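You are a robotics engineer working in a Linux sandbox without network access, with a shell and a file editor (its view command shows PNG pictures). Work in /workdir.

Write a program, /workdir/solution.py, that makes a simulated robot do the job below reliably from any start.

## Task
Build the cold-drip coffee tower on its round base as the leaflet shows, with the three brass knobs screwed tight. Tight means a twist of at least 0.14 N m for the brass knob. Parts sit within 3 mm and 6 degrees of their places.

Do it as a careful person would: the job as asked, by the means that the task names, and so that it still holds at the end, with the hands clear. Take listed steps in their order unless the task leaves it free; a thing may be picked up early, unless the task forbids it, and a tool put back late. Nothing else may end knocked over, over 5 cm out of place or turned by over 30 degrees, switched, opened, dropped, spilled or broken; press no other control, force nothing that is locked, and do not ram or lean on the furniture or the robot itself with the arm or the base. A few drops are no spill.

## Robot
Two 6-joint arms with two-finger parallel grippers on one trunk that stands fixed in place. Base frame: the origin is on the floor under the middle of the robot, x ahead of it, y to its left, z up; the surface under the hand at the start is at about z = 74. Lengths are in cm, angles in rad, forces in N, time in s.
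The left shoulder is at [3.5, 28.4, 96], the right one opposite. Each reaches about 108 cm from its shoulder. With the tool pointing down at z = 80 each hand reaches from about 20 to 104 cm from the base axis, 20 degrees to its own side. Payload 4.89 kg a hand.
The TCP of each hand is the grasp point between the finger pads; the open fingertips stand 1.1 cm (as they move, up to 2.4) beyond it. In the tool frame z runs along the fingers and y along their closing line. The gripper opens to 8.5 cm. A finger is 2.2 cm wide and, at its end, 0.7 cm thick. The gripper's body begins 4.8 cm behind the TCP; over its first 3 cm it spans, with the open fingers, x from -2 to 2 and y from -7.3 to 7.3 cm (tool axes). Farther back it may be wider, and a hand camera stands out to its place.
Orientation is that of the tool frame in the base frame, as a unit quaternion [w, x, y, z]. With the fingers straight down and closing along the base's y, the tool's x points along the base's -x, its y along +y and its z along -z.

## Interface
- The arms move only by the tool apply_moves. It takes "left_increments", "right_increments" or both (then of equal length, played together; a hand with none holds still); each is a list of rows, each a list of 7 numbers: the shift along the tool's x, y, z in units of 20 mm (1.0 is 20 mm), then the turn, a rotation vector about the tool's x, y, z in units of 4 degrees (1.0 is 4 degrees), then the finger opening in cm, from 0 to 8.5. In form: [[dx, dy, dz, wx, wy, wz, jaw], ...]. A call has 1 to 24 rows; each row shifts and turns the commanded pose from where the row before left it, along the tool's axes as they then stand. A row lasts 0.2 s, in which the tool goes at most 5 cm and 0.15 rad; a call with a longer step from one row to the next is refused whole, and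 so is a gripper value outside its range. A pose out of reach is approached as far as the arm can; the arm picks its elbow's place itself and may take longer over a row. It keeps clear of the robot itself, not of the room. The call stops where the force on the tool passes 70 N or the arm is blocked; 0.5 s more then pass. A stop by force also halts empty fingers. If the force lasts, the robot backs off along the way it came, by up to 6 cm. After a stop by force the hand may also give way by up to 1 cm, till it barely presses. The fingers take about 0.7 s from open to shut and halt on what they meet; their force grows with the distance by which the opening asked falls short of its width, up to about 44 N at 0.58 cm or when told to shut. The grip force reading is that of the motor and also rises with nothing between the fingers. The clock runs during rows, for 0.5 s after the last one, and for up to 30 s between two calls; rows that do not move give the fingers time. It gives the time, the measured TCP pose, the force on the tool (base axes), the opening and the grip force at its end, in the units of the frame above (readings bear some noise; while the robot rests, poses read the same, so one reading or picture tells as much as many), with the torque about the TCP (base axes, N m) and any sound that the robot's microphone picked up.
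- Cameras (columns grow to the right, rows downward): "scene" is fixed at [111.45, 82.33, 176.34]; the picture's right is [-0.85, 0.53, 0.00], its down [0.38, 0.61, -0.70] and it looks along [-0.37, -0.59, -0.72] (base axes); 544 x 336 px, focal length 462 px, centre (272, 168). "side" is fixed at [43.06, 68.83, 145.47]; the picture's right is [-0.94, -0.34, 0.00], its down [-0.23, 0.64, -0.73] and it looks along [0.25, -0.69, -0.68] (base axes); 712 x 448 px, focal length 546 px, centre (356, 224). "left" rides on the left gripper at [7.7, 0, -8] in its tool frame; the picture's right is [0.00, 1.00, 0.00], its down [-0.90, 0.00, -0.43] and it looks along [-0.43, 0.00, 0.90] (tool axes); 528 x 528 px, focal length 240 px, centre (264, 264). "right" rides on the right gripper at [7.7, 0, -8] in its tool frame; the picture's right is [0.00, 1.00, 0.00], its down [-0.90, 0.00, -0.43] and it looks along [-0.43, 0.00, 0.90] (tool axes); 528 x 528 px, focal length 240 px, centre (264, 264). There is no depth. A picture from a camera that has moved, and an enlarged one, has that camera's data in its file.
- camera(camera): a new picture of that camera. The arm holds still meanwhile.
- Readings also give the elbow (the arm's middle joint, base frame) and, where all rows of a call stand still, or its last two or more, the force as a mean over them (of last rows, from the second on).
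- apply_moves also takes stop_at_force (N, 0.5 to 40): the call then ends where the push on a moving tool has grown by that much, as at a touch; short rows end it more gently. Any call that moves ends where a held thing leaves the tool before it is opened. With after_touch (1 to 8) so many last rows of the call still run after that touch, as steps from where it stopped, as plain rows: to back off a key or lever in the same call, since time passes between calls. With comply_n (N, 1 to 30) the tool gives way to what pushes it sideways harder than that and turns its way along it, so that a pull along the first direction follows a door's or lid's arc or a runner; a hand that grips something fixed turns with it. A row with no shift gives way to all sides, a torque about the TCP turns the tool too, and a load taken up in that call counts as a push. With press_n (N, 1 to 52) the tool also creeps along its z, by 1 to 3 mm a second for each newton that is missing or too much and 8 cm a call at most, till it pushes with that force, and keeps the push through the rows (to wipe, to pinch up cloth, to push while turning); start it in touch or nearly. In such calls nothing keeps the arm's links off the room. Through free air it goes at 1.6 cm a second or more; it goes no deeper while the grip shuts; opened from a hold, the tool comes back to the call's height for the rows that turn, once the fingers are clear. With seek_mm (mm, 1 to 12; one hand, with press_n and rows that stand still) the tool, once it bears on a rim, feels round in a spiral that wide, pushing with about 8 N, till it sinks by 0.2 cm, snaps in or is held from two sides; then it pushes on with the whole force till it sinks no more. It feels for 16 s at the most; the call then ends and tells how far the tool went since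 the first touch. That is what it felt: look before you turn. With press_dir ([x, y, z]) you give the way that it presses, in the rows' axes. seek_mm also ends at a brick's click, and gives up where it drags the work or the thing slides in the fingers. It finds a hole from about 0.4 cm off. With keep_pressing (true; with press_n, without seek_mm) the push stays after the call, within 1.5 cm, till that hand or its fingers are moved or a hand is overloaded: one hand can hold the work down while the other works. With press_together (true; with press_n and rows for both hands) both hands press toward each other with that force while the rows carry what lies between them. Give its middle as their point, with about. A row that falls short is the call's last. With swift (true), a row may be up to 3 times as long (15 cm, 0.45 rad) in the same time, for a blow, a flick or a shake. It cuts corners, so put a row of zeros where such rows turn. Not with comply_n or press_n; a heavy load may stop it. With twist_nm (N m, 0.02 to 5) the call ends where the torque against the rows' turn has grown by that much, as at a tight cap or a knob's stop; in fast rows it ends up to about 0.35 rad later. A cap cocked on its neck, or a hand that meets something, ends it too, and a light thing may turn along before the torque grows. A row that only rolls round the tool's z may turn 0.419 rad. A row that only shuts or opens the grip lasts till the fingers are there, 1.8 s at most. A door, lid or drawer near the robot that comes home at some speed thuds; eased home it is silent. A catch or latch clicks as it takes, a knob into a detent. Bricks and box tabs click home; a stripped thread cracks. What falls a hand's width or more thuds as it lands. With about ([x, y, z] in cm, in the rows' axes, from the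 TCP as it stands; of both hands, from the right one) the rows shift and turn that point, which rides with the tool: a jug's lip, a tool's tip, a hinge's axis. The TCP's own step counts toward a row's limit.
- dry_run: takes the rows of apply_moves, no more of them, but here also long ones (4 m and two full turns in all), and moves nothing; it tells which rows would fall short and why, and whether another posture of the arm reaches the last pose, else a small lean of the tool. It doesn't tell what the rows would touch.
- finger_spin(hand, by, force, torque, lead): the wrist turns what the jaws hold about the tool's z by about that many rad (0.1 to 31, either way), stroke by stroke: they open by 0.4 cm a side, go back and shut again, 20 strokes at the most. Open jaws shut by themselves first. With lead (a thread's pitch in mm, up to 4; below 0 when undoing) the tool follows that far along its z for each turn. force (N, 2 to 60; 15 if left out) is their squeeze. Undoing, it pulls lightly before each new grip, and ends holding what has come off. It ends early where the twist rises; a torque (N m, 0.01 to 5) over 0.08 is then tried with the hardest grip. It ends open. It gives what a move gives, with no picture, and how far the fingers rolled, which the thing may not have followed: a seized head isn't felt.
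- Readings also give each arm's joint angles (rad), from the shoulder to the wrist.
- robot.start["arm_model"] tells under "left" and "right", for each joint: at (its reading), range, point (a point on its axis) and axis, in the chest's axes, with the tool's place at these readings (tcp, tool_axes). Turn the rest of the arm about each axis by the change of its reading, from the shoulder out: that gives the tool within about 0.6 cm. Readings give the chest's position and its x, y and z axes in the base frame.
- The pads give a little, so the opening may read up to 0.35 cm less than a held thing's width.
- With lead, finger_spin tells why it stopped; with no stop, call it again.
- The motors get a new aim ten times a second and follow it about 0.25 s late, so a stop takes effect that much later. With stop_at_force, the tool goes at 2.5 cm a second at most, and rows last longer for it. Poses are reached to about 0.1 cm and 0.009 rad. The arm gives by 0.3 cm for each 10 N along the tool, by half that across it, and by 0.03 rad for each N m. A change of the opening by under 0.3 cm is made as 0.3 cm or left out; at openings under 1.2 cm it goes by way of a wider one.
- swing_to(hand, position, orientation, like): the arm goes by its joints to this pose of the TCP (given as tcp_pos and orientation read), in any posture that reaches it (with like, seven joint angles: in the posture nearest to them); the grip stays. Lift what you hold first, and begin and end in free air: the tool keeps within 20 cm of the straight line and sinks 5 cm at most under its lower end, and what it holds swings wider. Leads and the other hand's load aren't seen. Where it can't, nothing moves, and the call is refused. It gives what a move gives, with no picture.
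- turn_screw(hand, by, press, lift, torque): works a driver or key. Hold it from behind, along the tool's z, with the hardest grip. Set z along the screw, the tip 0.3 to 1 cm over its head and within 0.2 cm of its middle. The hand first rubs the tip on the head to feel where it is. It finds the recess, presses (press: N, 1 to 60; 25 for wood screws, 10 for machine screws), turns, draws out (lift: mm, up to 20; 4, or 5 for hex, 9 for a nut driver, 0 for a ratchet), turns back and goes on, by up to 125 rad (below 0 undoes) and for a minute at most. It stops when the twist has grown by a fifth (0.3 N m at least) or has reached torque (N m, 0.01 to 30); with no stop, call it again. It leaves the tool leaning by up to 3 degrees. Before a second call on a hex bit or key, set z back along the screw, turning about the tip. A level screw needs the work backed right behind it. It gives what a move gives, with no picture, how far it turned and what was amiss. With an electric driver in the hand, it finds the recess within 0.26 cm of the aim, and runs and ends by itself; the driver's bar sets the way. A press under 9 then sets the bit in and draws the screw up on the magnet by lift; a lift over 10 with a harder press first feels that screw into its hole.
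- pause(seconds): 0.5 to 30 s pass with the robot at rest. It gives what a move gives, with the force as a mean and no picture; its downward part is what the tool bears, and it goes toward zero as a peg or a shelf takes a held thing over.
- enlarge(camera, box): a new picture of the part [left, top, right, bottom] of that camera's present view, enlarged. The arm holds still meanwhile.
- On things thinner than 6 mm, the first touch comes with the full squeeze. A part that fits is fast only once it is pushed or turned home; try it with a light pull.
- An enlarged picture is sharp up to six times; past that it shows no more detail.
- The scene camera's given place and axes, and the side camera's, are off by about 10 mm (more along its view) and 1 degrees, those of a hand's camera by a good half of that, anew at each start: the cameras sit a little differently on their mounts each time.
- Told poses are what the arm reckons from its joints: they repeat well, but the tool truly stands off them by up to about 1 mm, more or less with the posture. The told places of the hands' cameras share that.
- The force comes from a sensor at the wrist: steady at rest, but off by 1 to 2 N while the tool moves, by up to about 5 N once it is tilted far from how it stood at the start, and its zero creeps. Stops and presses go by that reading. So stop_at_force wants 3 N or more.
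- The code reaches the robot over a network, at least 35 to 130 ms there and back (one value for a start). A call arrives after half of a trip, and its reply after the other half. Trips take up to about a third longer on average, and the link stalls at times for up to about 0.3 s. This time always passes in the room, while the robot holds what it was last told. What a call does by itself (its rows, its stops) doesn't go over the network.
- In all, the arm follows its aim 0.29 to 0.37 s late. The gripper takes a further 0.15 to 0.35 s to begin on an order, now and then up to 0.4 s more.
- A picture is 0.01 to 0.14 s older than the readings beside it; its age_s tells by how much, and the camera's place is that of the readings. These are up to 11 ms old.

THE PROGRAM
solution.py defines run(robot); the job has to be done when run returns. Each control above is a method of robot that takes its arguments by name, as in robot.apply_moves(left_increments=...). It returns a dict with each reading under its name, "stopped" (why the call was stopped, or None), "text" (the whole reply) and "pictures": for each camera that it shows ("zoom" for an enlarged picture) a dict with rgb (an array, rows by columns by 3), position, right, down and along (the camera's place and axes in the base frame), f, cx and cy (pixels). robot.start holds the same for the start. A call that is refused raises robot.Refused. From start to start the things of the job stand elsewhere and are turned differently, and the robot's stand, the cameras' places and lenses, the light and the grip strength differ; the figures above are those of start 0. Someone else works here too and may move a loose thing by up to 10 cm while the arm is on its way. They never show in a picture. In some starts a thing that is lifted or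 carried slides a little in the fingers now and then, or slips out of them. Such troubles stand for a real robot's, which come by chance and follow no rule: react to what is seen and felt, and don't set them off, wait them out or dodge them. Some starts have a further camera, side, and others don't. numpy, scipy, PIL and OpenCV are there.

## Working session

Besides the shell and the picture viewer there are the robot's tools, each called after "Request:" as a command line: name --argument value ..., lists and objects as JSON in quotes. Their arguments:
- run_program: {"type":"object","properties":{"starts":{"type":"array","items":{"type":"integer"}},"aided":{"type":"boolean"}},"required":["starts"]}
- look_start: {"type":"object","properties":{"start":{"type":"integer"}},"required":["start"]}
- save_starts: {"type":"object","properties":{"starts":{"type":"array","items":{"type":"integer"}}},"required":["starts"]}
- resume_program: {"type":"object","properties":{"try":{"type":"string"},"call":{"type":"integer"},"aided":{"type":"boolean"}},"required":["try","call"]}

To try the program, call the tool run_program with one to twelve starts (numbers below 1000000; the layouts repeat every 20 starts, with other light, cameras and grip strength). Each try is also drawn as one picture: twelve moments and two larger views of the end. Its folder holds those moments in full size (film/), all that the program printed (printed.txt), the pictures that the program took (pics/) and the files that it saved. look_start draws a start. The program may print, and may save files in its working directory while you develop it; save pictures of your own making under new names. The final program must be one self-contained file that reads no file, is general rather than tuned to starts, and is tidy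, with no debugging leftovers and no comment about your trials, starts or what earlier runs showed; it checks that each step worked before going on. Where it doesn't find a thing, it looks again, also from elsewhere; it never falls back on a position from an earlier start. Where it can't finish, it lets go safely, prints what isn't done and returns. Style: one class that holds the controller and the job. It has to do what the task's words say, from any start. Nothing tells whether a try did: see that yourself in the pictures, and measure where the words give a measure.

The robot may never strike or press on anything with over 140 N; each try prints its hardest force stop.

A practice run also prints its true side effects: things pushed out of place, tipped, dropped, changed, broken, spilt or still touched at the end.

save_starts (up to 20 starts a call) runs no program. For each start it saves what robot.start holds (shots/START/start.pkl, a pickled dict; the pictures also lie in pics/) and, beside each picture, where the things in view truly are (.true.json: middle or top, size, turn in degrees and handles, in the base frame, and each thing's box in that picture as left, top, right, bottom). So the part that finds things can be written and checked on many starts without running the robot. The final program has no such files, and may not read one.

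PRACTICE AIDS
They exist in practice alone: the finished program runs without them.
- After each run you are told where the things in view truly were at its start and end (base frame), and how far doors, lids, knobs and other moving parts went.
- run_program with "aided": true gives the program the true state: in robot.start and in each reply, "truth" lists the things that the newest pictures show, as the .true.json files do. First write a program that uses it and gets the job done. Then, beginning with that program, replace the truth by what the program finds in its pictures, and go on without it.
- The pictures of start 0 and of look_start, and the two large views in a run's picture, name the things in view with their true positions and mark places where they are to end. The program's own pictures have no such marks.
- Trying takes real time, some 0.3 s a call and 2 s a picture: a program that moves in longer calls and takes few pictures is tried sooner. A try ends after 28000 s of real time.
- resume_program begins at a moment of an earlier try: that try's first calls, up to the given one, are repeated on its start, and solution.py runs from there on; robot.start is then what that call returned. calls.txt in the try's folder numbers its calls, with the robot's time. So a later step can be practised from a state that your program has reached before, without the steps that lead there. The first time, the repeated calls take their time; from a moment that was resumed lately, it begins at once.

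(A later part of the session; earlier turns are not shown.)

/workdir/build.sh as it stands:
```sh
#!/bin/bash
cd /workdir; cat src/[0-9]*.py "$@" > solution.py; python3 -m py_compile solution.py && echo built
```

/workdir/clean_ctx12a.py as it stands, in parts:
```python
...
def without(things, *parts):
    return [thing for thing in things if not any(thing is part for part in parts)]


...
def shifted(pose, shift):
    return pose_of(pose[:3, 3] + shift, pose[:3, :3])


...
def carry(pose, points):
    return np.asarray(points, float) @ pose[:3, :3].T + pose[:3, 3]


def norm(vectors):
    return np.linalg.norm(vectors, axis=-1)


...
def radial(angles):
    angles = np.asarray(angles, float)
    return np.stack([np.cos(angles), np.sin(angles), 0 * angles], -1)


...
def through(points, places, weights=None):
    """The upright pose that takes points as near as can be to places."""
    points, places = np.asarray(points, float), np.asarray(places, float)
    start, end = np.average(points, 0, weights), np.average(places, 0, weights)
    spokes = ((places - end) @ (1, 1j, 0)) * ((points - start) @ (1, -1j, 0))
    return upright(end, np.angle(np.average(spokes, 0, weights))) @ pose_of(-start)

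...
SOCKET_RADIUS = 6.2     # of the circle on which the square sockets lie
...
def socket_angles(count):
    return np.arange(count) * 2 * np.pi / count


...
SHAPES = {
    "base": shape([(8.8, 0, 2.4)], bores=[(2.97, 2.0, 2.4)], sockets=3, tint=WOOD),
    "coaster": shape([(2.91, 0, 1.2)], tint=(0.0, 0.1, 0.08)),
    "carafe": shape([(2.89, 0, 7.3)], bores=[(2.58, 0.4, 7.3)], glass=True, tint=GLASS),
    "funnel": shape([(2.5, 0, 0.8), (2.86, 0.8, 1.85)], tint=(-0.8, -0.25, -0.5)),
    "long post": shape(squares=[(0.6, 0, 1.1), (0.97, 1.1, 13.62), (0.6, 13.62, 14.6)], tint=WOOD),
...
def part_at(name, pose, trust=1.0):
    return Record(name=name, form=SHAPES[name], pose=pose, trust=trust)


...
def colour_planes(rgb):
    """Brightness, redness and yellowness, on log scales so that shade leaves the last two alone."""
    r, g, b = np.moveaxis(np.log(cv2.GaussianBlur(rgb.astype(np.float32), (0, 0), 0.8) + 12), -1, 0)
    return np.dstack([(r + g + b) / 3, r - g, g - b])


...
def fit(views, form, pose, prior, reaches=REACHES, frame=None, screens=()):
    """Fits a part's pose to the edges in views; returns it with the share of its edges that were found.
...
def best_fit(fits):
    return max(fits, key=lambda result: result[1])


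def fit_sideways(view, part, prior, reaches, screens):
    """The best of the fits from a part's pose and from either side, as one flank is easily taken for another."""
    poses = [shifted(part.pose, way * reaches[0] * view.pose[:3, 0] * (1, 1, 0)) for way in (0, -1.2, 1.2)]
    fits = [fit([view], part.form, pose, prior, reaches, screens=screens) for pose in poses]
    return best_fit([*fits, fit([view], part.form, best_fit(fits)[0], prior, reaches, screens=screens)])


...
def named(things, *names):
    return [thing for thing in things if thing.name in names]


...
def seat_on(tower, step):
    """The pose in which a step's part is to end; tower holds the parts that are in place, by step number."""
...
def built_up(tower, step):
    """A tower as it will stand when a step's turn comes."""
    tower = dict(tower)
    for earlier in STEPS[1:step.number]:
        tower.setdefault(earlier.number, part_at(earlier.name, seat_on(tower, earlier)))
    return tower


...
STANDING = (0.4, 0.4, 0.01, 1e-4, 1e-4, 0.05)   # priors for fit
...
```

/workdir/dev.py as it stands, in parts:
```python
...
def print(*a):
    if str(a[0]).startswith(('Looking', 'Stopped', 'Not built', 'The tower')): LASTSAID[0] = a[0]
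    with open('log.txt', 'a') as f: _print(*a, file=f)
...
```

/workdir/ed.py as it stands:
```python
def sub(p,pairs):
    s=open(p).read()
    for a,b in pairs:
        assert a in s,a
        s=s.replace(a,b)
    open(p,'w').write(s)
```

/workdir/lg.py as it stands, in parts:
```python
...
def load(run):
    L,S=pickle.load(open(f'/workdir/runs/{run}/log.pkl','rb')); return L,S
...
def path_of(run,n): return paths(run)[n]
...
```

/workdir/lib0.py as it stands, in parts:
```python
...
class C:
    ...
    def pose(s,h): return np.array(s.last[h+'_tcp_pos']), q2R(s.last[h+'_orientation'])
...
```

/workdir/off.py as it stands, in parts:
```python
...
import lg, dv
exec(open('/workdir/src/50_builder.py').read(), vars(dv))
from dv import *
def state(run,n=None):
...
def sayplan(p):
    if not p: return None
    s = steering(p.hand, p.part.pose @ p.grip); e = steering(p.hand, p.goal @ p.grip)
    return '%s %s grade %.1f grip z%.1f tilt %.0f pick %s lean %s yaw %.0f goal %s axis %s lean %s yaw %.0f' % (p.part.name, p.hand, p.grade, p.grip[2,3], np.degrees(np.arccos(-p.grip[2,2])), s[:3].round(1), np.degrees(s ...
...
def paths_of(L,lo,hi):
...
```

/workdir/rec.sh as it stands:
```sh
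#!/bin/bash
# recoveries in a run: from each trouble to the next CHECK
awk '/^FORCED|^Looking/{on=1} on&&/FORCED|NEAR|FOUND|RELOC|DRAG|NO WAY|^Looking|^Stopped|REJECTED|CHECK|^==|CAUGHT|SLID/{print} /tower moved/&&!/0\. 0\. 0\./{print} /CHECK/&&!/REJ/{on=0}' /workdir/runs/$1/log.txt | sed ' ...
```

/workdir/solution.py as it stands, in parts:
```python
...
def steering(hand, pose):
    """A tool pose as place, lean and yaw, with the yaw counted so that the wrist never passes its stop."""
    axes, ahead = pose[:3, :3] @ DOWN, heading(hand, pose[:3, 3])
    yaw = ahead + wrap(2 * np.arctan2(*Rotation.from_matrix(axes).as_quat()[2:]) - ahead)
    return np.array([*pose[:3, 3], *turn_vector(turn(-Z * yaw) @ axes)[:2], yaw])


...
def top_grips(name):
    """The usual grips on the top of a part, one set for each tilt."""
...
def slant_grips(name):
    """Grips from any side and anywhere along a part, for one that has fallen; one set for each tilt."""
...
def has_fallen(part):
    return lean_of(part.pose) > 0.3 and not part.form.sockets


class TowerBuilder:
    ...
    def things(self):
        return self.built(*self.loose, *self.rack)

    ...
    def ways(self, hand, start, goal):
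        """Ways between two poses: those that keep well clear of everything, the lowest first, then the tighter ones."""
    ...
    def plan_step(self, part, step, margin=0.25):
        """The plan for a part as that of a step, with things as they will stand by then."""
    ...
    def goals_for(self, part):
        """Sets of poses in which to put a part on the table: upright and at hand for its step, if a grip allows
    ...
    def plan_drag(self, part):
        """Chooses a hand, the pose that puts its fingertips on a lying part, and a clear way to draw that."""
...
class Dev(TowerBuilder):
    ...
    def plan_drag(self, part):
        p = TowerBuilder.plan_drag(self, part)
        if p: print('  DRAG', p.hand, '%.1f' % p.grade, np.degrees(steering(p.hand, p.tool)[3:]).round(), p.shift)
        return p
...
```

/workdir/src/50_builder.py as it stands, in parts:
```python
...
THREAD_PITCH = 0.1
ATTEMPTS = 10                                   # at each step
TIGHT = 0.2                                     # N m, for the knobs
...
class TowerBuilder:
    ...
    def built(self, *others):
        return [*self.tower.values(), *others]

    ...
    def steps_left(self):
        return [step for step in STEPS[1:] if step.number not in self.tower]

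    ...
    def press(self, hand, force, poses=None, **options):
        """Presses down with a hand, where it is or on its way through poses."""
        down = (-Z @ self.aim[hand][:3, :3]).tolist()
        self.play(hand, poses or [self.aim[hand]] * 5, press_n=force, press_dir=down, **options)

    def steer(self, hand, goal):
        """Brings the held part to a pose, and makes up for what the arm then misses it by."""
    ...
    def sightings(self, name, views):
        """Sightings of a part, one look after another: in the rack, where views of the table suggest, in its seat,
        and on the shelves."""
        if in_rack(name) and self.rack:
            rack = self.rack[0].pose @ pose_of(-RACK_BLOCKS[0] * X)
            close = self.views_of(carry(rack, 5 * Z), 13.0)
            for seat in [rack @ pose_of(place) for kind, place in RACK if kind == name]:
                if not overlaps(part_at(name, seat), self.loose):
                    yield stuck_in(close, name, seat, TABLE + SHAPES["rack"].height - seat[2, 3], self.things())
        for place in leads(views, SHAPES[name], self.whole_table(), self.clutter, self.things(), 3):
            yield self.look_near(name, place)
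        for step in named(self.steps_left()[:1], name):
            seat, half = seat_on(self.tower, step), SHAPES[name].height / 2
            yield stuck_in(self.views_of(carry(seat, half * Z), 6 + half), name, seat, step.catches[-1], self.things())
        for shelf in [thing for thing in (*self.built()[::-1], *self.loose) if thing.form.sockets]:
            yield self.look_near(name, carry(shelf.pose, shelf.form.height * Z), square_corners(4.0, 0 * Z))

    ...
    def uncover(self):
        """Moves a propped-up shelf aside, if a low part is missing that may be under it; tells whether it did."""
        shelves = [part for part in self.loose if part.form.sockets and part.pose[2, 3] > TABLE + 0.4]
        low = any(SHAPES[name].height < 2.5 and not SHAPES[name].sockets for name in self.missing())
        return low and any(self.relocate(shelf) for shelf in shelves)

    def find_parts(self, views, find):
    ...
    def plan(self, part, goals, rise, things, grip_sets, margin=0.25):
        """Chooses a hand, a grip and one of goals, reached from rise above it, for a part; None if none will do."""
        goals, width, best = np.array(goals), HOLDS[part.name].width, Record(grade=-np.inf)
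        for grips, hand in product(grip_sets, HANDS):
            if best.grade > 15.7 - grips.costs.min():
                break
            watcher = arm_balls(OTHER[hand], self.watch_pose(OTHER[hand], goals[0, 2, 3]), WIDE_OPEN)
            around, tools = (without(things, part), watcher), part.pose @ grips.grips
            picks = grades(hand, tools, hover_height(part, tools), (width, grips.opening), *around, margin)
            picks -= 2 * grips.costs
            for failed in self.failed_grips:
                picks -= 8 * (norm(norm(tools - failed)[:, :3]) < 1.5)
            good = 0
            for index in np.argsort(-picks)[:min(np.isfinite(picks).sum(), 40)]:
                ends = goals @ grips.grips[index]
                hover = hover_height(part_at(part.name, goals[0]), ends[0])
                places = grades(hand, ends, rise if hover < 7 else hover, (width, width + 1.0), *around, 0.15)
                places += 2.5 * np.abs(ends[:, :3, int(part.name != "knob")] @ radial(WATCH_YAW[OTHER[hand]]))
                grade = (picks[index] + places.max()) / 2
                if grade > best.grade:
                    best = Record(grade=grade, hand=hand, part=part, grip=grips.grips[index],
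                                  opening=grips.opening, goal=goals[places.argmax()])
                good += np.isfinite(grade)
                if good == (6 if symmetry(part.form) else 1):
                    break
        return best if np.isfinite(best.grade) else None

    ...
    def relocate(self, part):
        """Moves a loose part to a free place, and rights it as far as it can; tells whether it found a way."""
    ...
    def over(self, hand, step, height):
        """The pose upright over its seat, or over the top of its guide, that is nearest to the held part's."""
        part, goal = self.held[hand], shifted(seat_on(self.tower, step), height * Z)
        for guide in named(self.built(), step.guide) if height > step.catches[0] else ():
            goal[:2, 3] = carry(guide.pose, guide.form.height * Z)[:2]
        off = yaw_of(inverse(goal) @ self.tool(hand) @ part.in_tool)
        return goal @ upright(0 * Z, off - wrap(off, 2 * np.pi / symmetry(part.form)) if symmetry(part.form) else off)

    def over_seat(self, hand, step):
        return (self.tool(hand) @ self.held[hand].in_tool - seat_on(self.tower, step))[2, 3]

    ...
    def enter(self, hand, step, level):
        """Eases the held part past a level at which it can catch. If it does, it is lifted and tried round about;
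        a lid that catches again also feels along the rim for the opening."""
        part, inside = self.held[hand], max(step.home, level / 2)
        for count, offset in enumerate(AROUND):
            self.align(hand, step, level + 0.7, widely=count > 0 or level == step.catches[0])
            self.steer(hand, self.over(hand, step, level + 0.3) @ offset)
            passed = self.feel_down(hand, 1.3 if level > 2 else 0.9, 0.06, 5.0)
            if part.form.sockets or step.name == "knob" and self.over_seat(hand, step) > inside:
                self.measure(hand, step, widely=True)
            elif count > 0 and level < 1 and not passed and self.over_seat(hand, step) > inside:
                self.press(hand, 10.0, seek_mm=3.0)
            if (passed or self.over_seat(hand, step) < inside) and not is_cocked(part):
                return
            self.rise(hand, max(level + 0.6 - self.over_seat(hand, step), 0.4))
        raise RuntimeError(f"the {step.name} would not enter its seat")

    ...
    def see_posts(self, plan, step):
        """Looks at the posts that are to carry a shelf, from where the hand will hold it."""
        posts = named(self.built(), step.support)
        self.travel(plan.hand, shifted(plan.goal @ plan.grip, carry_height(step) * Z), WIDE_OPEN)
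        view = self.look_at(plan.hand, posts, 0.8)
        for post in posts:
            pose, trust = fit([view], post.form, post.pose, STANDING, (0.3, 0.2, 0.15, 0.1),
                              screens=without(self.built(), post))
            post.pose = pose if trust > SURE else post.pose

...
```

View /workdir/v/a.png

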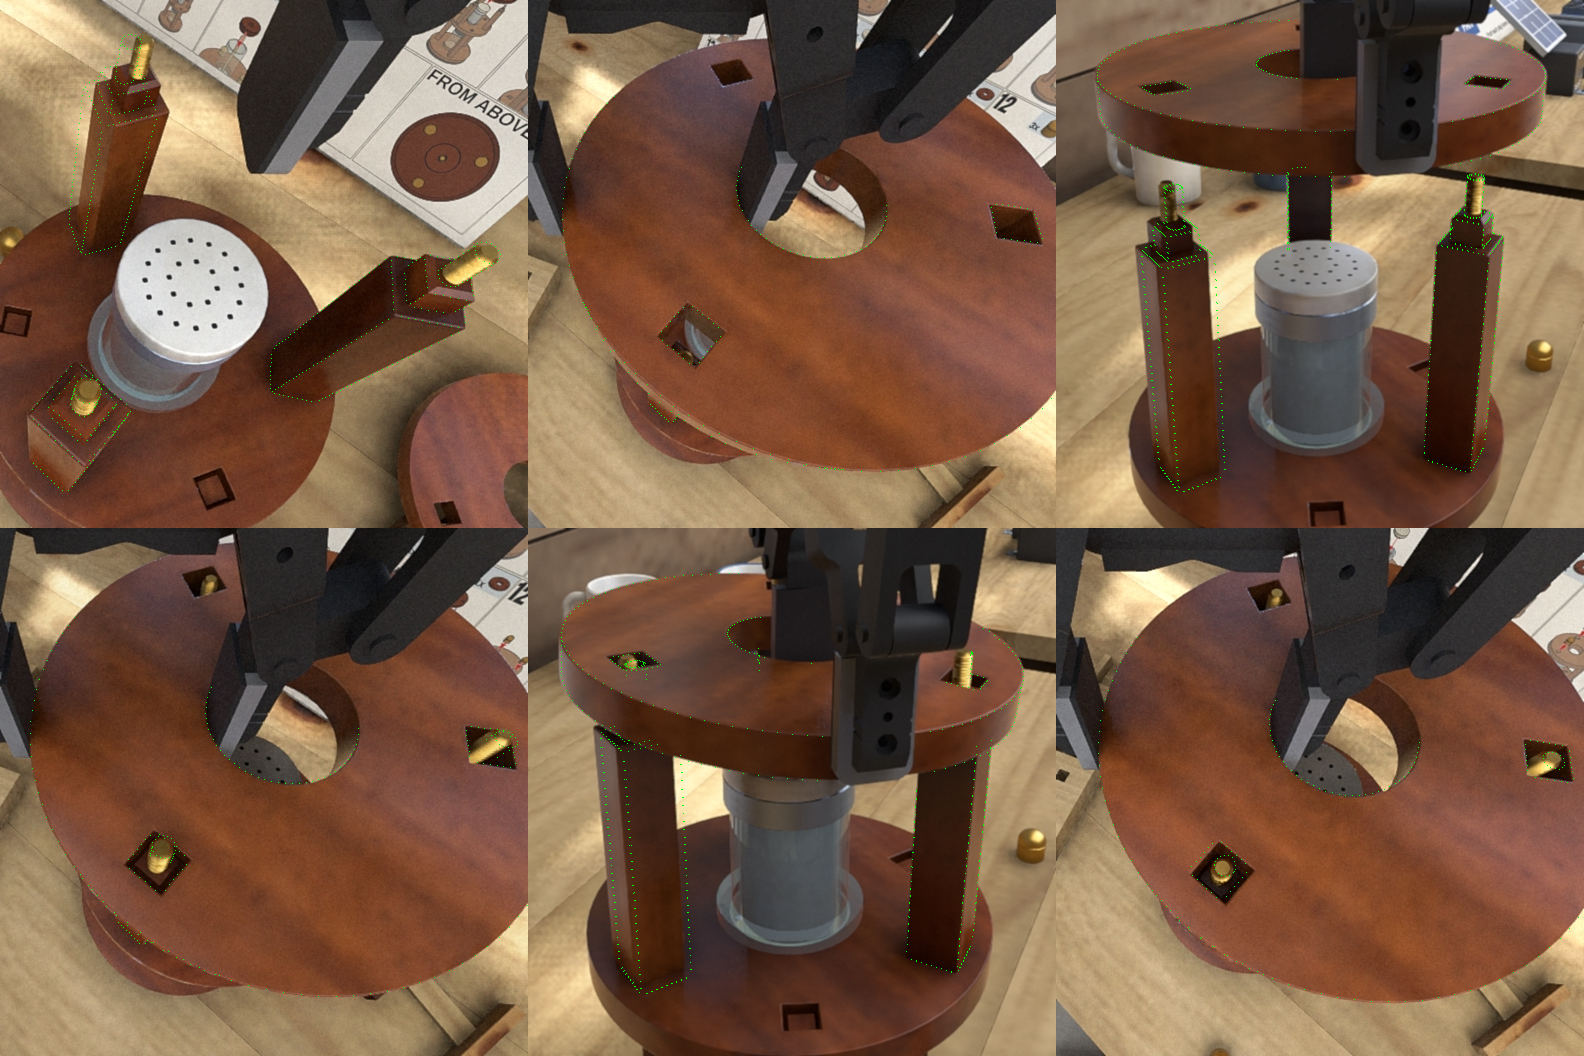

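```bash
cd /workdir && sed -n 154,164p src/30_vision.py; grep -n "^REACHES" src/30_vision.py; cat > t134.py <<'EOF'
from off import *
import glob,os
out=[]
for d in sorted(glob.glob('runs/02[679]_*')+glob.glob('runs/03[0235]_*')):
    run=os.path.basename(d)
    try: L,S=load(run)
    except Exception: continue
    by={}
    for e in L:
        if e[0]=='fit' and 'post' in e[2] and len(e[1])==1 and e[5] is not None: by.setdefault(e[1][0]['n'],[]).append(e)
    for n,es in by.items():
        if len(es)==3:
            tower={(t[0],t[1].tobytes()):t for e in es for t in e[8] if t[0]!=es[0][2]}
            out.append((run,n,es[0][2],es[0][1][0],[e[3] for e in es],[e[4] for e in es],list(tower.values()),path_of(run,n)))
    load.cache_clear()
pickle.dump(out,open('posts.pkl','wb'))
T=SOCKET_RADIUS*radial(socket_angles(3)); R=[]
for run,n,name,v,p0,res,tw,_ in out:
    P=np.array([r[0][:3,3] for r in res]); r=norm((carry(through(T,P),T)-P)[:,:2]).max(); q=min(x[1] for x in res); R.append((r,q))
    if r>0.17 or q<0.6: print(run,n,name,'res %.2f'%r,[round(float(x[1]),2) for x in res],P[:,2].round(2))
R=np.array(R); print(len(R),np.percentile(R[:,0],[50,75,90,97]),np.percentile(R[:,1],[3,10,50]))
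EOF
python3 t134.py
```

```text
def best_fit(fits):
    return max(fits, key=lambda result: result[1])


def fit_sideways(view, part, prior, reaches, screens):
    """The best of the fits from a part's pose and from either side, as one flank is easily taken for another."""
    poses = [shifted(part.pose, way * reaches[0] * view.pose[:3, 0] * (1, 1, 0)) for way in (0, -1.2, 1.2)]
    fits = [fit([view], part.form, pose, prior, reaches, screens=screens) for pose in poses]
    return best_fit([*fits, fit([view], part.form, best_fit(fits)[0], prior, reaches, screens=screens)])


10:REACHES = (0.6, 0.4, 0.25, 0.15, 0.1, 0.1)  # how far from a part's edges a fit looks, round after round
029_start421 1148 long post res 0.02 [0.93, 0.79, 0.45] [75.21 75.29 75.29]
035_start419 626 short post res 0.13 [0.91, 0.94, 0.43] [89.12 89.12 89.15]
150 [0.04 0.06 0.08 0.1 ] [0.71 0.83 0.88]
```

```bash
cd /workdir && cat > t135.py <<'EOF'
from off import *
from multiprocessing import Pool
T=SOCKET_RADIUS*radial(socket_angles(3))
def go(a):
    run,n,name,d,p0,res,tw,path=a
    v=Record(**d); v.image=colour_planes(np.array(Image.open(path).convert('RGB')))
    out=[]
    for noise in (0,0.25):
        g=np.random.default_rng(n)
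        posts=[part_at(name,shifted(p,noise*radial(g.uniform(0,7)))) for p in p0]; built=[part_at(*t) for t in tw]+posts; old=[]
        for post in posts:
            old.append(fit([v],post.form,post.pose,STANDING,(0.3,0.2,0.15,0.1),screens=without(built,post))[0])
            post.pose,post.trust=fit_sideways(v,post,STANDING,(0.3,0.2,0.15,0.1),without(built,post))
        out+= [max(norm((p.pose-r[0])[:2,3]) for p,r in zip(posts,res)), max(norm((p-r[0])[:2,3]) for p,r in zip(old,res))]
        P=np.array([p.pose[:3,3] for p in posts]); r=norm((carry(through(T,P),T)-P)[:,:2]).max()
        if out[-2]>0.1: print(run,n,name,noise,'moved %.2f res %.2f'%(out[-2],r),[round(float(p.trust),2) for p in posts],[round(float(x[1]),2) for x in res])
    return out
R=np.array(Pool(2).map(go,pickle.load(open('posts.pkl','rb'))))
print((R>0.1).sum(0),np.median(R,0))
EOF
time OMP_NUM_THREADS=1 python3 t135.py
```

```text
027_start415 194 long post 0.25 moved 0.36 res 0.22 [0.56, 0.75, 0.95] [0.92, 0.97, 0.95]
029_start418 443 short post 0.25 moved 0.47 res 0.24 [0.88, 0.55, 0.89] [0.89, 0.93, 0.88]
029_start423 238 long post 0.25 moved 0.38 res 0.13 [0.94, 0.69, 0.96] [0.94, 0.95, 0.96]
029_start426 476 short post 0.25 moved 0.35 res 0.18 [0.68, 0.94, 0.89] [0.91, 0.94, 0.89]
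030_start428 629 short post 0.25 moved 0.49 res 0.16 [0.74, 0.78, 0.89] [0.94, 0.95, 0.86]
032_start437 250 long post 0.25 moved 0.63 res 0.46 [0.92, 0.88, 0.49] [0.91, 0.88, 0.9]
032_start440 557 long post 0.25 moved 0.44 res 0.20 [0.74, 0.93, 0.97] [0.9, 0.93, 0.97]
032_start440 782 short post 0.25 moved 0.39 res 0.14 [0.67, 0.91, 0.77] [0.9, 0.9, 0.87]
032_start443 241 long post 0.25 moved 0.21 res 0.12 [0.87, 0.94, 0.75] [0.72, 0.94, 0.95]
033_start436 686 short post 0.25 moved 0.50 res 0.24 [0.9, 0.5, 0.9] [0.9, 0.95, 0.9]
035_start401 531 long post 0.25 moved 0.32 res 0.16 [0.7, 0.88, 0.9] [0.94, 0.88, 0.9]
026_start401 236 long post 0.25 moved 0.34 res 0.15 [0.71, 0.88, 0.9] [0.93, 0.88, 0.9]
026_start401 426 short post 0.25 moved 0.31 res 0.12 [0.92, 0.75, 0.89] [0.92, 0.93, 0.89]
026_start404 229 long post 0.25 moved 0.38 res 0.20 [0.91, 0.6, 0.96] [0.9, 0.89, 0.96]
030_start430 273 long post 0.25 moved 0.33 res 0.19 [0.91, 0.59, 0.97] [0.91, 0.94, 0.97]
030_start432 565 short post 0.25 moved 0.43 res 0.23 [0.92, 0.96, 0.75] [0.9, 0.96, 0.93]
030_start434 565 short post 0.25 moved 0.31 res 0.16 [0.9, 0.91, 0.72] [0.9, 0.9, 0.82]
032_start448 893 short post 0.25 moved 0.41 res 0.25 [0.93, 0.95, 0.67] [0.9, 0.95, 0.85]
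032_start449 637 short post 0.25 moved 0.14 res 0.11 [0.91, 0.93, 0.79] [0.91, 0.93, 0.92]
032_start450 442 short post 0.25 moved 0.52 res 0.25 [0.91, 0.94, 0.68] [0.9, 0.94, 0.93]
033_start427 867 short post 0 moved 0.13 res 0.04 [0.92, 0.91, 0.89] [0.69, 0.91, 0.89]
033_start427 867 short post 0.25 moved 0.13 res 0.05 [0.92, 0.91, 0.89] [0.69, 0.91, 0.89]
033_start434 400 long post 0 moved 0.12 res 0.07 [0.79, 0.97, 0.92] [0.63, 0.97, 0.92]
033_start434 400 long post 0.25 moved 0.13 res 0.04 [0.92, 0.97, 0.92] [0.63, 0.97, 0.92]
035_start404 398 long post 0.25 moved 0.29 res 0.11 [0.92, 0.65, 0.98] [0.92, 0.9, 0.98]
035_start419 365 long post 0 moved 0.11 res 0.08 [0.88, 0.97, 0.88] [0.7, 0.96, 0.88]
035_start419 365 long post 0.25 moved 0.23 res 0.20 [0.56, 0.96, 0.88] [0.7, 0.96, 0.88]
035_start419 626 short post 0 moved 0.41 res 0.06 [0.92, 0.94, 0.87] [0.91, 0.94, 0.43]
035_start419 626 short post 0.25 moved 0.41 res 0.05 [0.91, 0.93, 0.87] [0.91, 0.94, 0.43]
[ 4  0 25 96] [0.   0.   0.01 0.21]
real	1m35.654s
user	3m6.535s
sys	0m0.475s
```

```bash
cd /workdir && sed -i 's/^            post.pose,post.trust=fit_sideways(\(.*\))$/            for _ in range(2): post.pose,post.trust=fit_sideways(\1)/; s/for noise in (0,0.25)/for noise in (0.25,)/' t135.py && time OMP_NUM_THREADS=1 python3 t135.py; for s in 402 417 404; do ./rec.sh 035_start$s 400 | grep -v "NEAR" | awk '/FORCED/{n++} n>=2' | head -7 | cut -c1-230; done
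```

```text
030_start430 273 long post 0.25 moved 0.35 res 0.20 [0.91, 0.58, 0.97] [0.91, 0.94, 0.97]
030_start434 565 short post 0.25 moved 0.32 res 0.17 [0.9, 0.9, 0.7] [0.9, 0.9, 0.82]
032_start448 893 short post 0.25 moved 0.37 res 0.23 [0.92, 0.95, 0.67] [0.9, 0.95, 0.85]
033_start427 867 short post 0.25 moved 0.13 res 0.05 [0.92, 0.91, 0.88] [0.69, 0.91, 0.89]
033_start434 400 long post 0.25 moved 0.14 res 0.05 [0.91, 0.97, 0.92] [0.63, 0.97, 0.92]
035_start419 365 long post 0.25 moved 0.11 res 0.08 [0.88, 0.96, 0.87] [0.7, 0.96, 0.88]
035_start419 626 short post 0.25 moved 0.41 res 0.06 [0.91, 0.94, 0.87] [0.91, 0.94, 0.43]
029_start418 443 short post 0.25 moved 0.46 res 0.24 [0.88, 0.53, 0.88] [0.89, 0.93, 0.88]
029_start426 476 short post 0.25 moved 0.35 res 0.18 [0.69, 0.94, 0.88] [0.91, 0.94, 0.89]
032_start437 250 long post 0.25 moved 0.64 res 0.46 [0.91, 0.88, 0.49] [0.91, 0.88, 0.9]
032_start440 782 short post 0.25 moved 0.33 res 0.12 [0.68, 0.9, 0.88] [0.9, 0.9, 0.87]
032_start443 241 long post 0.25 moved 0.14 res 0.05 [0.84, 0.94, 0.96] [0.72, 0.94, 0.95]
033_start436 686 short post 0.25 moved 0.49 res 0.25 [0.9, 0.5, 0.9] [0.9, 0.95, 0.9]
[13 96] [0.01 0.21]
FORCED DROP knob row 12 of 31 [74 27 111]
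Looking again: the knob slipped out of the fingers.
 FOUND ['knob mid[71 38.5 75 ] axis[-0.86 -0.5 0 ] q0.81']
 RELOCATE at 820 knob mid[71 38.5 75 ] axis[-0.86 -0.5 0 ] q0.81
== knob #822 t1230 left grade 4.9 pick [70.3 38.1 76.7] lean [0 -30] yaw 30 goal [61.5 59.2 74.3] axis [0 0 1] lean [0 60] yaw 20
Looking again: the fingers did not get hold of the knob.
 FOUND ['knob mid[71 38.6 75 ] axis[-0.88 -0.48 0 ] q0.77']
FORCED DROP knob row 24 of 32 [71 -8 111]
Looking again: the knob slipped out of the fingers.
 FOUND ['knob mid[63.8 -3.3 91.4] axis[-0.38 -0.92 0.04] q0.56']
 RELOCATE at 1009 knob mid[63.8 -3.3 91.4] axis[-0.38 -0.92 0.04] q0.56
 NO WAY
Looking again: neither hand can take the knob to its place.
 FOUND ['knob mid[63.8 -3.4 91.4] axis[-0.37 -0.93 0.03] q0.54']
real	1m23.477s
user	2m42.543s
sys	0m0.464s
```

```bash
cd /workdir && python3 - <<'EOF'
s=open('t135.py').read()
import re
s=re.sub(r'for _ in range\(2\): post.pose,post.trust=.*', "post.pose,post.trust=best_fit(fit([v],post.form,shifted(post.pose,s),STANDING,(0.3,0.2,0.15,0.1),screens=without(built,post)) for s in (0*Z,*0.25*radial(socket_angles(6))))",s)
open('t135.py','w').write(s)
EOF
(OMP_NUM_THREADS=1 python3 t135.py > /tmp/t135.out 2>&1 &) ; grep -n "== knob #822" -A 7 runs/035_start402/log.txt | cut -c1-170; grep -A5 "== knob" runs/035_start402/log.txt | tail -50 | grep "gap\|==" | cut -c1-150 | sed 's/  */ /g'; python3 lg.py 035_start402 $(grep -A 7 "== knob #822" runs/035_start402/log.txt | grep -o "fit knob \[[0-9]*" | grep -o "[0-9]*$") $(grep "NEAR" runs/035_start402/log.txt | tail -1 | sed 's/.*\] \[\([0-9, ]*\)\] knob.*/\1/' | tr -d ',' | cut -d' ' -f2)
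```

```text
378:== knob #822 t1230 cpu150 left grade 4.9 pick [70.3 38.1 76.7] lean [  0. -30.] yaw 30 goal [61.5 59.2 74.3] axis [0. 0. 1.] lean [-0. 60.] yaw 20
379-      fit knob [825] q0.94 d[-0.81 -0.17  0.  ] r[-0.   0.  -0.2]
380-   #827 apply_ {'stop_at_force': 6.0} z77.81 F[1.7, -1.5, 1.3] gap3.27 stopped in row 9 ( 
381-Looking again: the fingers did not get hold of the knob.
382-STOCK at 827 Looking again: the fingers did not get hold of the knob.
383-tower moved [0. 0. 0.]
384-  SEARCH [837, 840, 843, 846, 849, 852] ['knob']
385-  NEAR [ 99.5 -48.5  74. ] [858, 862] knob mid[100.5 -52.6  75. ] axis[-0.99 -0.12 -0.  ] q0.16 cpu 1
== knob #934 t1368 cpu160 left grade -3.2 pick [70.2 38.1 76.7] lean [ -0. -30.] yaw 30 goal [61.5 59.2 74.3] axis [0. 0. 1.] lean [-0. 60.] yaw 20
 #939 apply_ {'stop_at_force': 6.0} z77.73 F[2.2, -2.0, 1.8] gap3.23 stopped in row 9 ( 
== knob #990 t1436 cpu165 left grade -7.2 pick [70.2 38.1 76.7] lean [ -0. -30.] yaw 29 goal [61.5 59.2 74.3] axis [0. 0. 1.] lean [-0. 60.] yaw 20
 #995 apply_ {'stop_at_force': 6.0} z77.74 F[1.7, -2.4, 1.2] gap3.31 stopped in row 9 ( 
== knob #1046 t1506 cpu171 left grade -11.2 pick [70.2 38.1 76.7] lean [ 0. -30.] yaw 28 goal [61.5 59.2 74.3] axis [0. 0. 1.] lean [-0. 60.] yaw 20
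 #1051 apply_ {'stop_at_force': 6.0} z77.56 F[2.4, -2.2, 1.4] gap3.23 stopped in row 9 ( 
== knob #1102 t1577 cpu178 left grade -15.2 pick [70.2 38.1 76.7] lean [ -0. -30.] yaw 29 goal [61.5 59.2 74.3] axis [0. 0. 1.] lean [-0. 60.] yaw 20
 #1107 apply_ {'stop_at_force': 6.0} z77.57 F[2.1, -1.9, 1.2] gap3.31 stopped in row 10 
== knob #1158 t1648 cpu185 left grade -19.2 pick [70.2 38.1 76.7] lean [ -0. -30.] yaw 29 goal [61.5 59.2 74.3] axis [0. 0. 1.] lean [-0. 60.] yaw 20
 #1163 apply_ {'stop_at_force': 6.0} z77.55 F[2.2, -1.8, 1.3] gap3.23 stopped in row 9 ( 
== knob #1214 t1719 cpu192 left grade -23.2 pick [70.2 38.1 76.7] lean [ -0. -30.] yaw 28 goal [61.5 59.2 74.3] axis [0. 0. 1.] lean [-0. 60.] yaw 20
 #1219 apply_ {'stop_at_force': 6.0} z77.29 F[2.2, -2.6, 0.6] gap3.27 stopped in row 10 
== knob #1270 t1790 cpu200 left grade -27.2 pick [70.2 38.1 76.7] lean [ -0. -30.] yaw 30 goal [61.5 59.2 74.3] axis [0. 0. 1.] lean [-0. 60.] yaw 20
 #1275 apply_ {'stop_at_force': 6.0} z77.29 F[1.9, -2.7, 1.3] gap3.27 stopped in row 10 
```

View /workdir/v/a.png

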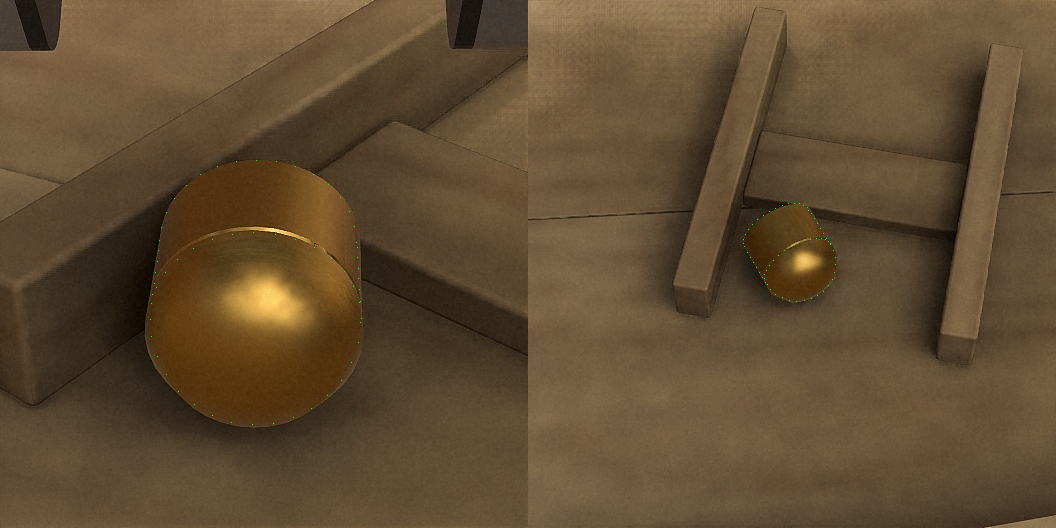

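```bash
cd /workdir && cat /tmp/t135.out; grep -A 22 "FORCED DROP middle" runs/035_start404/log.txt | grep -v joint | cut -c1-170; grep "FOUND" runs/035_start404/log.txt | tail -3 | cut -c1-300; ./rec.sh 035_start430 900 | awk '/FORCED/{n++} n>=2' | grep -v "FOUND \[\]\|NEAR" | head -6 | cut -c1-200; grep -B12 "FORCED DROP knob" runs/035_start430/log.txt | grep "==\|DRY" | cut -c1-170;  grep -B12 "FORCED DROP knob" runs/035_start400/log.txt | grep "==\|DRY" | cut -c1-170
```

```text
[ 5 96] [0.01 0.21]
FORCED DROP middle shelf row 12 of 20 [72. 22. 94.]
Looking again: the middle shelf slipped out of the fingers.
STOCK at 411 Looking again: the middle shelf slipped out of the fingers.
tower moved [0. 0. 0.]
   inspect carafe q0.60 mm[ 0.15 -0.88  1.03] lean 0.0 
   inspect funnel q0.17 mm[-0.53  0.09 -0.04] lean 0.6 REJECTED
   inspect long post q0.41 mm[-0.23  0.23  1.37] lean 0.0 
   inspect long post q0.45 mm[0.29 0.18 0.8 ] lean 0.0 
   inspect long post q0.32 mm[0.31 0.11 1.56] lean 0.0 
  SEARCH [432, 435, 438, 441, 444, 447] ['funnel', 'middle shelf']
  NEAR [ 61.8 -45.7  74. ] [453, 457, 461] funnel mid[ 58.3 -44.   76.9] axis[ 0.84  0.55 -0.  ] q0.19 cpu 5
  NEAR [ 90.  -52.7  74. ] [465, 469, 473] funnel mid[ 89.1 -56.8  78.9] axis[ 0.2  -0.77  0.6 ] q0.30 cpu 4
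  NEAR [ 90.8 -56.2  74. ] [477, 481] funnel mid[ 89.4 -59.8  76.6] axis[ 0.14 -0.79  0.59] q0.20 cpu 3
  FOUND []
  FOUND []
  FOUND []
FORCED DROP knob row 15 of 33 [39 -12 120]
Looking again: the knob slipped out of the fingers.
 FOUND ['knob mid[65 -8.8 91.4] axis[-0.6 -0.8 0.02] q0.31']
 RELOCATE at 1314 knob mid[65 -8.8 91.4] axis[-0.6 -0.8 0.02] q0.31
 NO WAY
Looking again: neither hand can take the knob to its place.
== knob #915 t1410 cpu244 left grade 15.1 pick [ 47.5 -10.2  76.7] lean [-0. -0.] yaw -40 goal [ 65.1 -12.1 101.3] axis [0. 0. 1.] lean [-0. -0.] yaw -91
== knob #891 t1388 cpu241 left grade 15.8 pick [ 59.  -11.2  76.7] lean [-0. -0.] yaw -20 goal [ 66.1  -3.3 101.4] axis [0. 0. 1.] lean [-0. -0.] yaw -80
```

```bash
cd /workdir && cat > /tmp/e.py <<'EOF'
from ed import sub
sub('src/50_builder.py',[
('''            pose, trust = fit([view], post.form, post.pose, STANDING, (0.3, 0.2, 0.15, 0.1),
                              screens=without(self.built(), post))
''','''            starts = [shifted(post.pose, shift) for shift in (0 * Z, *0.25 * radial(socket_angles(6)))]
            pose, trust = best_fit(fit([view], post.form, start, STANDING, (0.3, 0.2, 0.15, 0.1),
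                                       screens=without(self.built(), post)) for start in starts)
'''),
('''            for failed in self.failed_grips:
                picks -= 8 * (norm(norm(tools - failed)[:, :3]) < 1.5)
''','''            failures = sum(norm(norm(tools - failed)[:, :3]) < 1.5 for failed in self.failed_grips)
            picks -= 2 * grips.costs + np.where(failures < 2, 8 * failures, np.inf)
'''),
('''            picks -= 2 * grips.costs
''',''),
('ATTEMPTS = 10 ','ATTEMPTS = 14 '),
('''        for step in named(self.steps_left()[:1], name):
            seat, half = seat_on(self.tower, step), SHAPES[name].height / 2
''','''        for step in named(self.steps_left(), name)[:1]:
            seat, half = seat_on(built_up(self.tower, step), step), SHAPES[name].height / 2
'''),
('''        return low and any(self.relocate(shelf) for shelf in shelves)
''','''        return low and any(self.relocate(shelf) for shelf in sorted(shelves, key=lambda shelf: -shelf.pose[2, 3]))
'''),
('''                self.press(hand, 10.0, seek_mm=3.0)
''','''                self.press(hand, 10.0, seek_mm=3.0)
                self.steer(hand, self.over(hand, step, max(self.over_seat(hand, step), 0.1) + 0.1))
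'''),
])
EOF
PYTHONPATH=. python3 /tmp/e.py; cat > t136.py <<'EOF'
from off import *
import glob,os,re
rows=[]
for d in sorted(glob.glob('runs/03[0235]_*')):
    run=os.path.basename(d); L,S=load(run); txt=open(d+'/log.txt').read()
    base=pickle.loads(S[min(S)])['tower'][0].pose[:3,3]
    for m in re.finditer(r'== knob #(\d+) .*? (left|right) grade ([-\d.]+) pick \[(.*?)\].*goal \[(.*?)\]',txt):
        n=int(m[1]); pick=np.array(m[4].split(),float); goal=np.array(m[5].split(),float)
        if goal[2]<90: continue
        P=[]
        for k,h,p,r in paths_of(L,n+1,n+16):
            if h==m[2] and 1.8<r[h+'_finger_gap']<2.2: P.append(p[:,:3,3])
        if not P: continue
        P=np.vstack(P); hi=P[P[:,2]>88]
        if len(hi): rows.append((run[:3]+run[-4:],n,m[2][0],float(m[3]),(pick-base)[:2].round(),(goal-base)[:2].round(),round(P[:,2].max()),round(hi[:,0].min())))
    load.cache_clear()
print(len(rows),sum(r[2]=='r' for r in rows))
for r in rows:
    if r[-2]>114 or r[-1]<48: print(*r)
print(np.percentile([r[-1] for r in rows],[10,25,50]))
EOF
python3 t136.py
```

```text
121 47
030t427 640 l 14.2 [-13.   2.] [4. 5.] 120 53
030t430 634 l 15.0 [-14.  -2.] [ 4. -5.] 120 38
030t433 595 l 15.8 [-15.   8.] [ 2. -6.] 114 40
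030t433 647 r 14.7 [-13.   2.] [4. 5.] 111 47
030t436 612 l 15.8 [-15.  -4.] [2. 6.] 120 50
032t440 871 l 15.8 [-13.  -8.] [-6. -0.] 120 50
032t445 585 r 15.0 [-13.   5.] [4. 5.] 111 45
032t447 722 l 14.0 [-12. -18.] [4. 5.] 117 57
032t450 587 l 15.0 [-14.  -2.] [ 4. -5.] 120 38
033t429 786 l 14.8 [-14.   2.] [3. 5.] 123 47
033t430 745 l 15.0 [-14.  -2.] [ 4. -5.] 120 38
033t433 1155 l 15.8 [-15.   8.] [-6.  1.] 114 40
033t436 727 l 15.8 [-15.  -4.] [2. 6.] 120 51
033t445 929 r 15.0 [-13.   5.] [4. 4.] 111 45
033t450 869 l 15.0 [-14.  -2.] [ 4. -5.] 120 38
035t445 698 r 15.0 [-13.   5.] [4. 4.] 111 45
[50. 55. 62.]
```

```bash
cd /workdir && cat > t137.py <<'EOF'
from off import *
b,L=state('035_start402',820); part=[p for p in b.loose if has_fallen(p)][0]
for k in range(10):
    for goals in b.goals_for(part):
        plan = goals and b.plan(part, goals, 3.0, b.things(), top_grips(part.name) + slant_grips(part.name))
        if plan and any(b.ways(plan.hand, *(shifted(pose @ plan.grip, 3.5 * Z) for pose in (part.pose, plan.goal)))): break
    if not plan: break
    print(sayplan(plan)); b.failed_grips.append(part.pose@plan.grip)
p=b.plan_drag(part); print(p.hand,p.shift,p.grade,np.degrees(steering(p.hand,p.tool)[3:]).round())
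b,L=state('032_start445',697); print(sayplan(b.plan_step(b.loose[0],b.steps_left()[0])))
EOF
python3 t137.py; ./build.sh; awk 'length>120{print FILENAME":"FNR}' solution.py; python3 lint.py; grep -n "def plan(self" -A 14 solution.py; grep -n "def enter" -A 20 solution.py
```

```text
knob left grade 4.9 grip z2.1 tilt 60 pick [70.3 38.1 76.7] lean [  0. -30.] yaw 30 goal [61.5 59.2 74.3] axis [0. 0. 1.] lean [-0. 60.] yaw 20
knob left grade 0.9 grip z2.1 tilt 60 pick [70.3 38.1 76.7] lean [  0. -30.] yaw 30 goal [61.5 59.2 74.3] axis [0. 0. 1.] lean [-0. 60.] yaw 20
knob left grade 8.3 grip z0.1 tilt 120 pick [71.9 39.1 76.7] lean [ 0. 30.] yaw 30 goal [57.  62.3 75. ] axis [-0.9 -0.5  0. ] lean [ 0. 30.] yaw 30
knob left grade 7.2 grip z1.1 tilt 90 pick [70.7 39.2 77. ] lean [-20.   0.] yaw 30 goal [56.6 62.7 75. ] axis [-0.5 -0.9  0. ] lean [ 0. -0.] yaw 60
knob left grade 7.2 grip z1.1 tilt 90 pick [71.5 38.  77. ] lean [20.  0.] yaw 30 goal [56.6 62.7 75. ] axis [-0.5 -0.9  0. ] lean [0. 0.] yaw 60
knob left grade 4.4 grip z-0.1 tilt 112 pick [72.1 39.2 76.8] lean [ 0. 23.] yaw 30 goal [57.  62.3 75. ] axis [-0.9 -0.5  0. ] lean [ 0. 23.] yaw 30
knob left grade 3.2 grip z1.1 tilt 90 pick [70.7 39.2 77. ] lean [-20.   0.] yaw 30 goal [56.6 62.7 75. ] axis [-0.5 -0.9  0. ] lean [ 0. -0.] yaw 60
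knob left grade 3.2 grip z1.1 tilt 90 pick [71.5 38.  77. ] lean [20.  0.] yaw 30 goal [56.6 62.7 75. ] axis [-0.5 -0.9  0. ] lean [0. 0.] yaw 60
left [8.64 5.04 0.  ] 2.266127962780196 [ -0. -14.   0.]
flask lid right grade 16.5 grip z2.9 tilt 0 pick [ 51.1 -56.6  76.9] lean [0. 0.] yaw -20 goal [ 58.2  -3.7 108.3] axis [-0.  0.  1.] lean [-0.  0.] yaw 25
built
unused __init__
unused local swung_poses score
missing attrs set() unused methods {'__init__', 'run'}
1755:    def plan(self, part, goals, rise, things, grip_sets, margin=0.25):
1756-        """Chooses a hand, a grip and one of goals, reached from rise above it, for a part; None if none will do."""
1757-        goals, width, best = np.array(goals), HOLDS[part.name].width, Record(grade=-np.inf)
1758-        for grips, hand in product(grip_sets, HANDS):
1759-            if best.grade > 15.7 - grips.costs.min():
1760-                break
1761-            watcher = arm_balls(OTHER[hand], self.watch_pose(OTHER[hand], goals[0, 2, 3]), WIDE_OPEN)
1762-            around, tools = (without(things, part), watcher), part.pose @ grips.grips
1763-            picks = grades(hand, tools, hover_height(part, tools), (width, grips.opening), *around, margin)
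1764-            failures = sum(norm(norm(tools - failed)[:, :3]) < 1.5 for failed in self.failed_grips)
1765-            picks -= 2 * grips.costs + np.where(failures < 2, 8 * failures, np.inf)
1766-            good = 0
1767-            for index in np.argsort(-picks)[:min(np.isfinite(picks).sum(), 40)]:
1768-                ends = goals @ grips.grips[index]
1769-                hover = hover_height(part_at(part.name, goals[0]), ends[0])
1998:    def enter(self, hand, step, level):
1999-        """Eases the held part past a level at which it can catch. If it does, it is lifted and tried round about;
2000-        a lid that catches again also feels along the rim for the opening."""
2001-        part, inside = self.held[hand], max(step.home, level / 2)
2002-        for count, offset in enumerate(AROUND):
2003-            self.align(hand, step, level + 0.7, widely=count > 0 or level == step.catches[0])
2004-            self.steer(hand, self.over(hand, step, level + 0.3) @ offset)
2005-            passed = self.feel_down(hand, 1.3 if level > 2 else 0.9, 0.06, 5.0)
2006-            if part.form.sockets or step.name == "knob" and self.over_seat(hand, step) > inside:
2007-                self.measure(hand, step, widely=True)
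2008-            elif count > 0 and level < 1 and not passed and self.over_seat(hand, step) > inside:
2009-                self.press(hand, 10.0, seek_mm=3.0)
2010-                self.steer(hand, self.over(hand, step, max(self.over_seat(hand, step), 0.1) + 0.1))
2011-            if (passed or self.over_seat(hand, step) < inside) and not is_cocked(part):
2012-                return
2013-            self.rise(hand, max(level + 0.6 - self.over_seat(hand, step), 0.4))
2014-        raise RuntimeError(f"the {step.name} would not enter its seat")
2015-
2016-    def insert(self, hand, step, goal):
2017-        """Brings the held part over its seat, lowers it in, and pushes it home if it sticks."""
2018-        above = shifted(goal @ inverse(self.held[hand].in_tool), carry_height(step) * Z)
```

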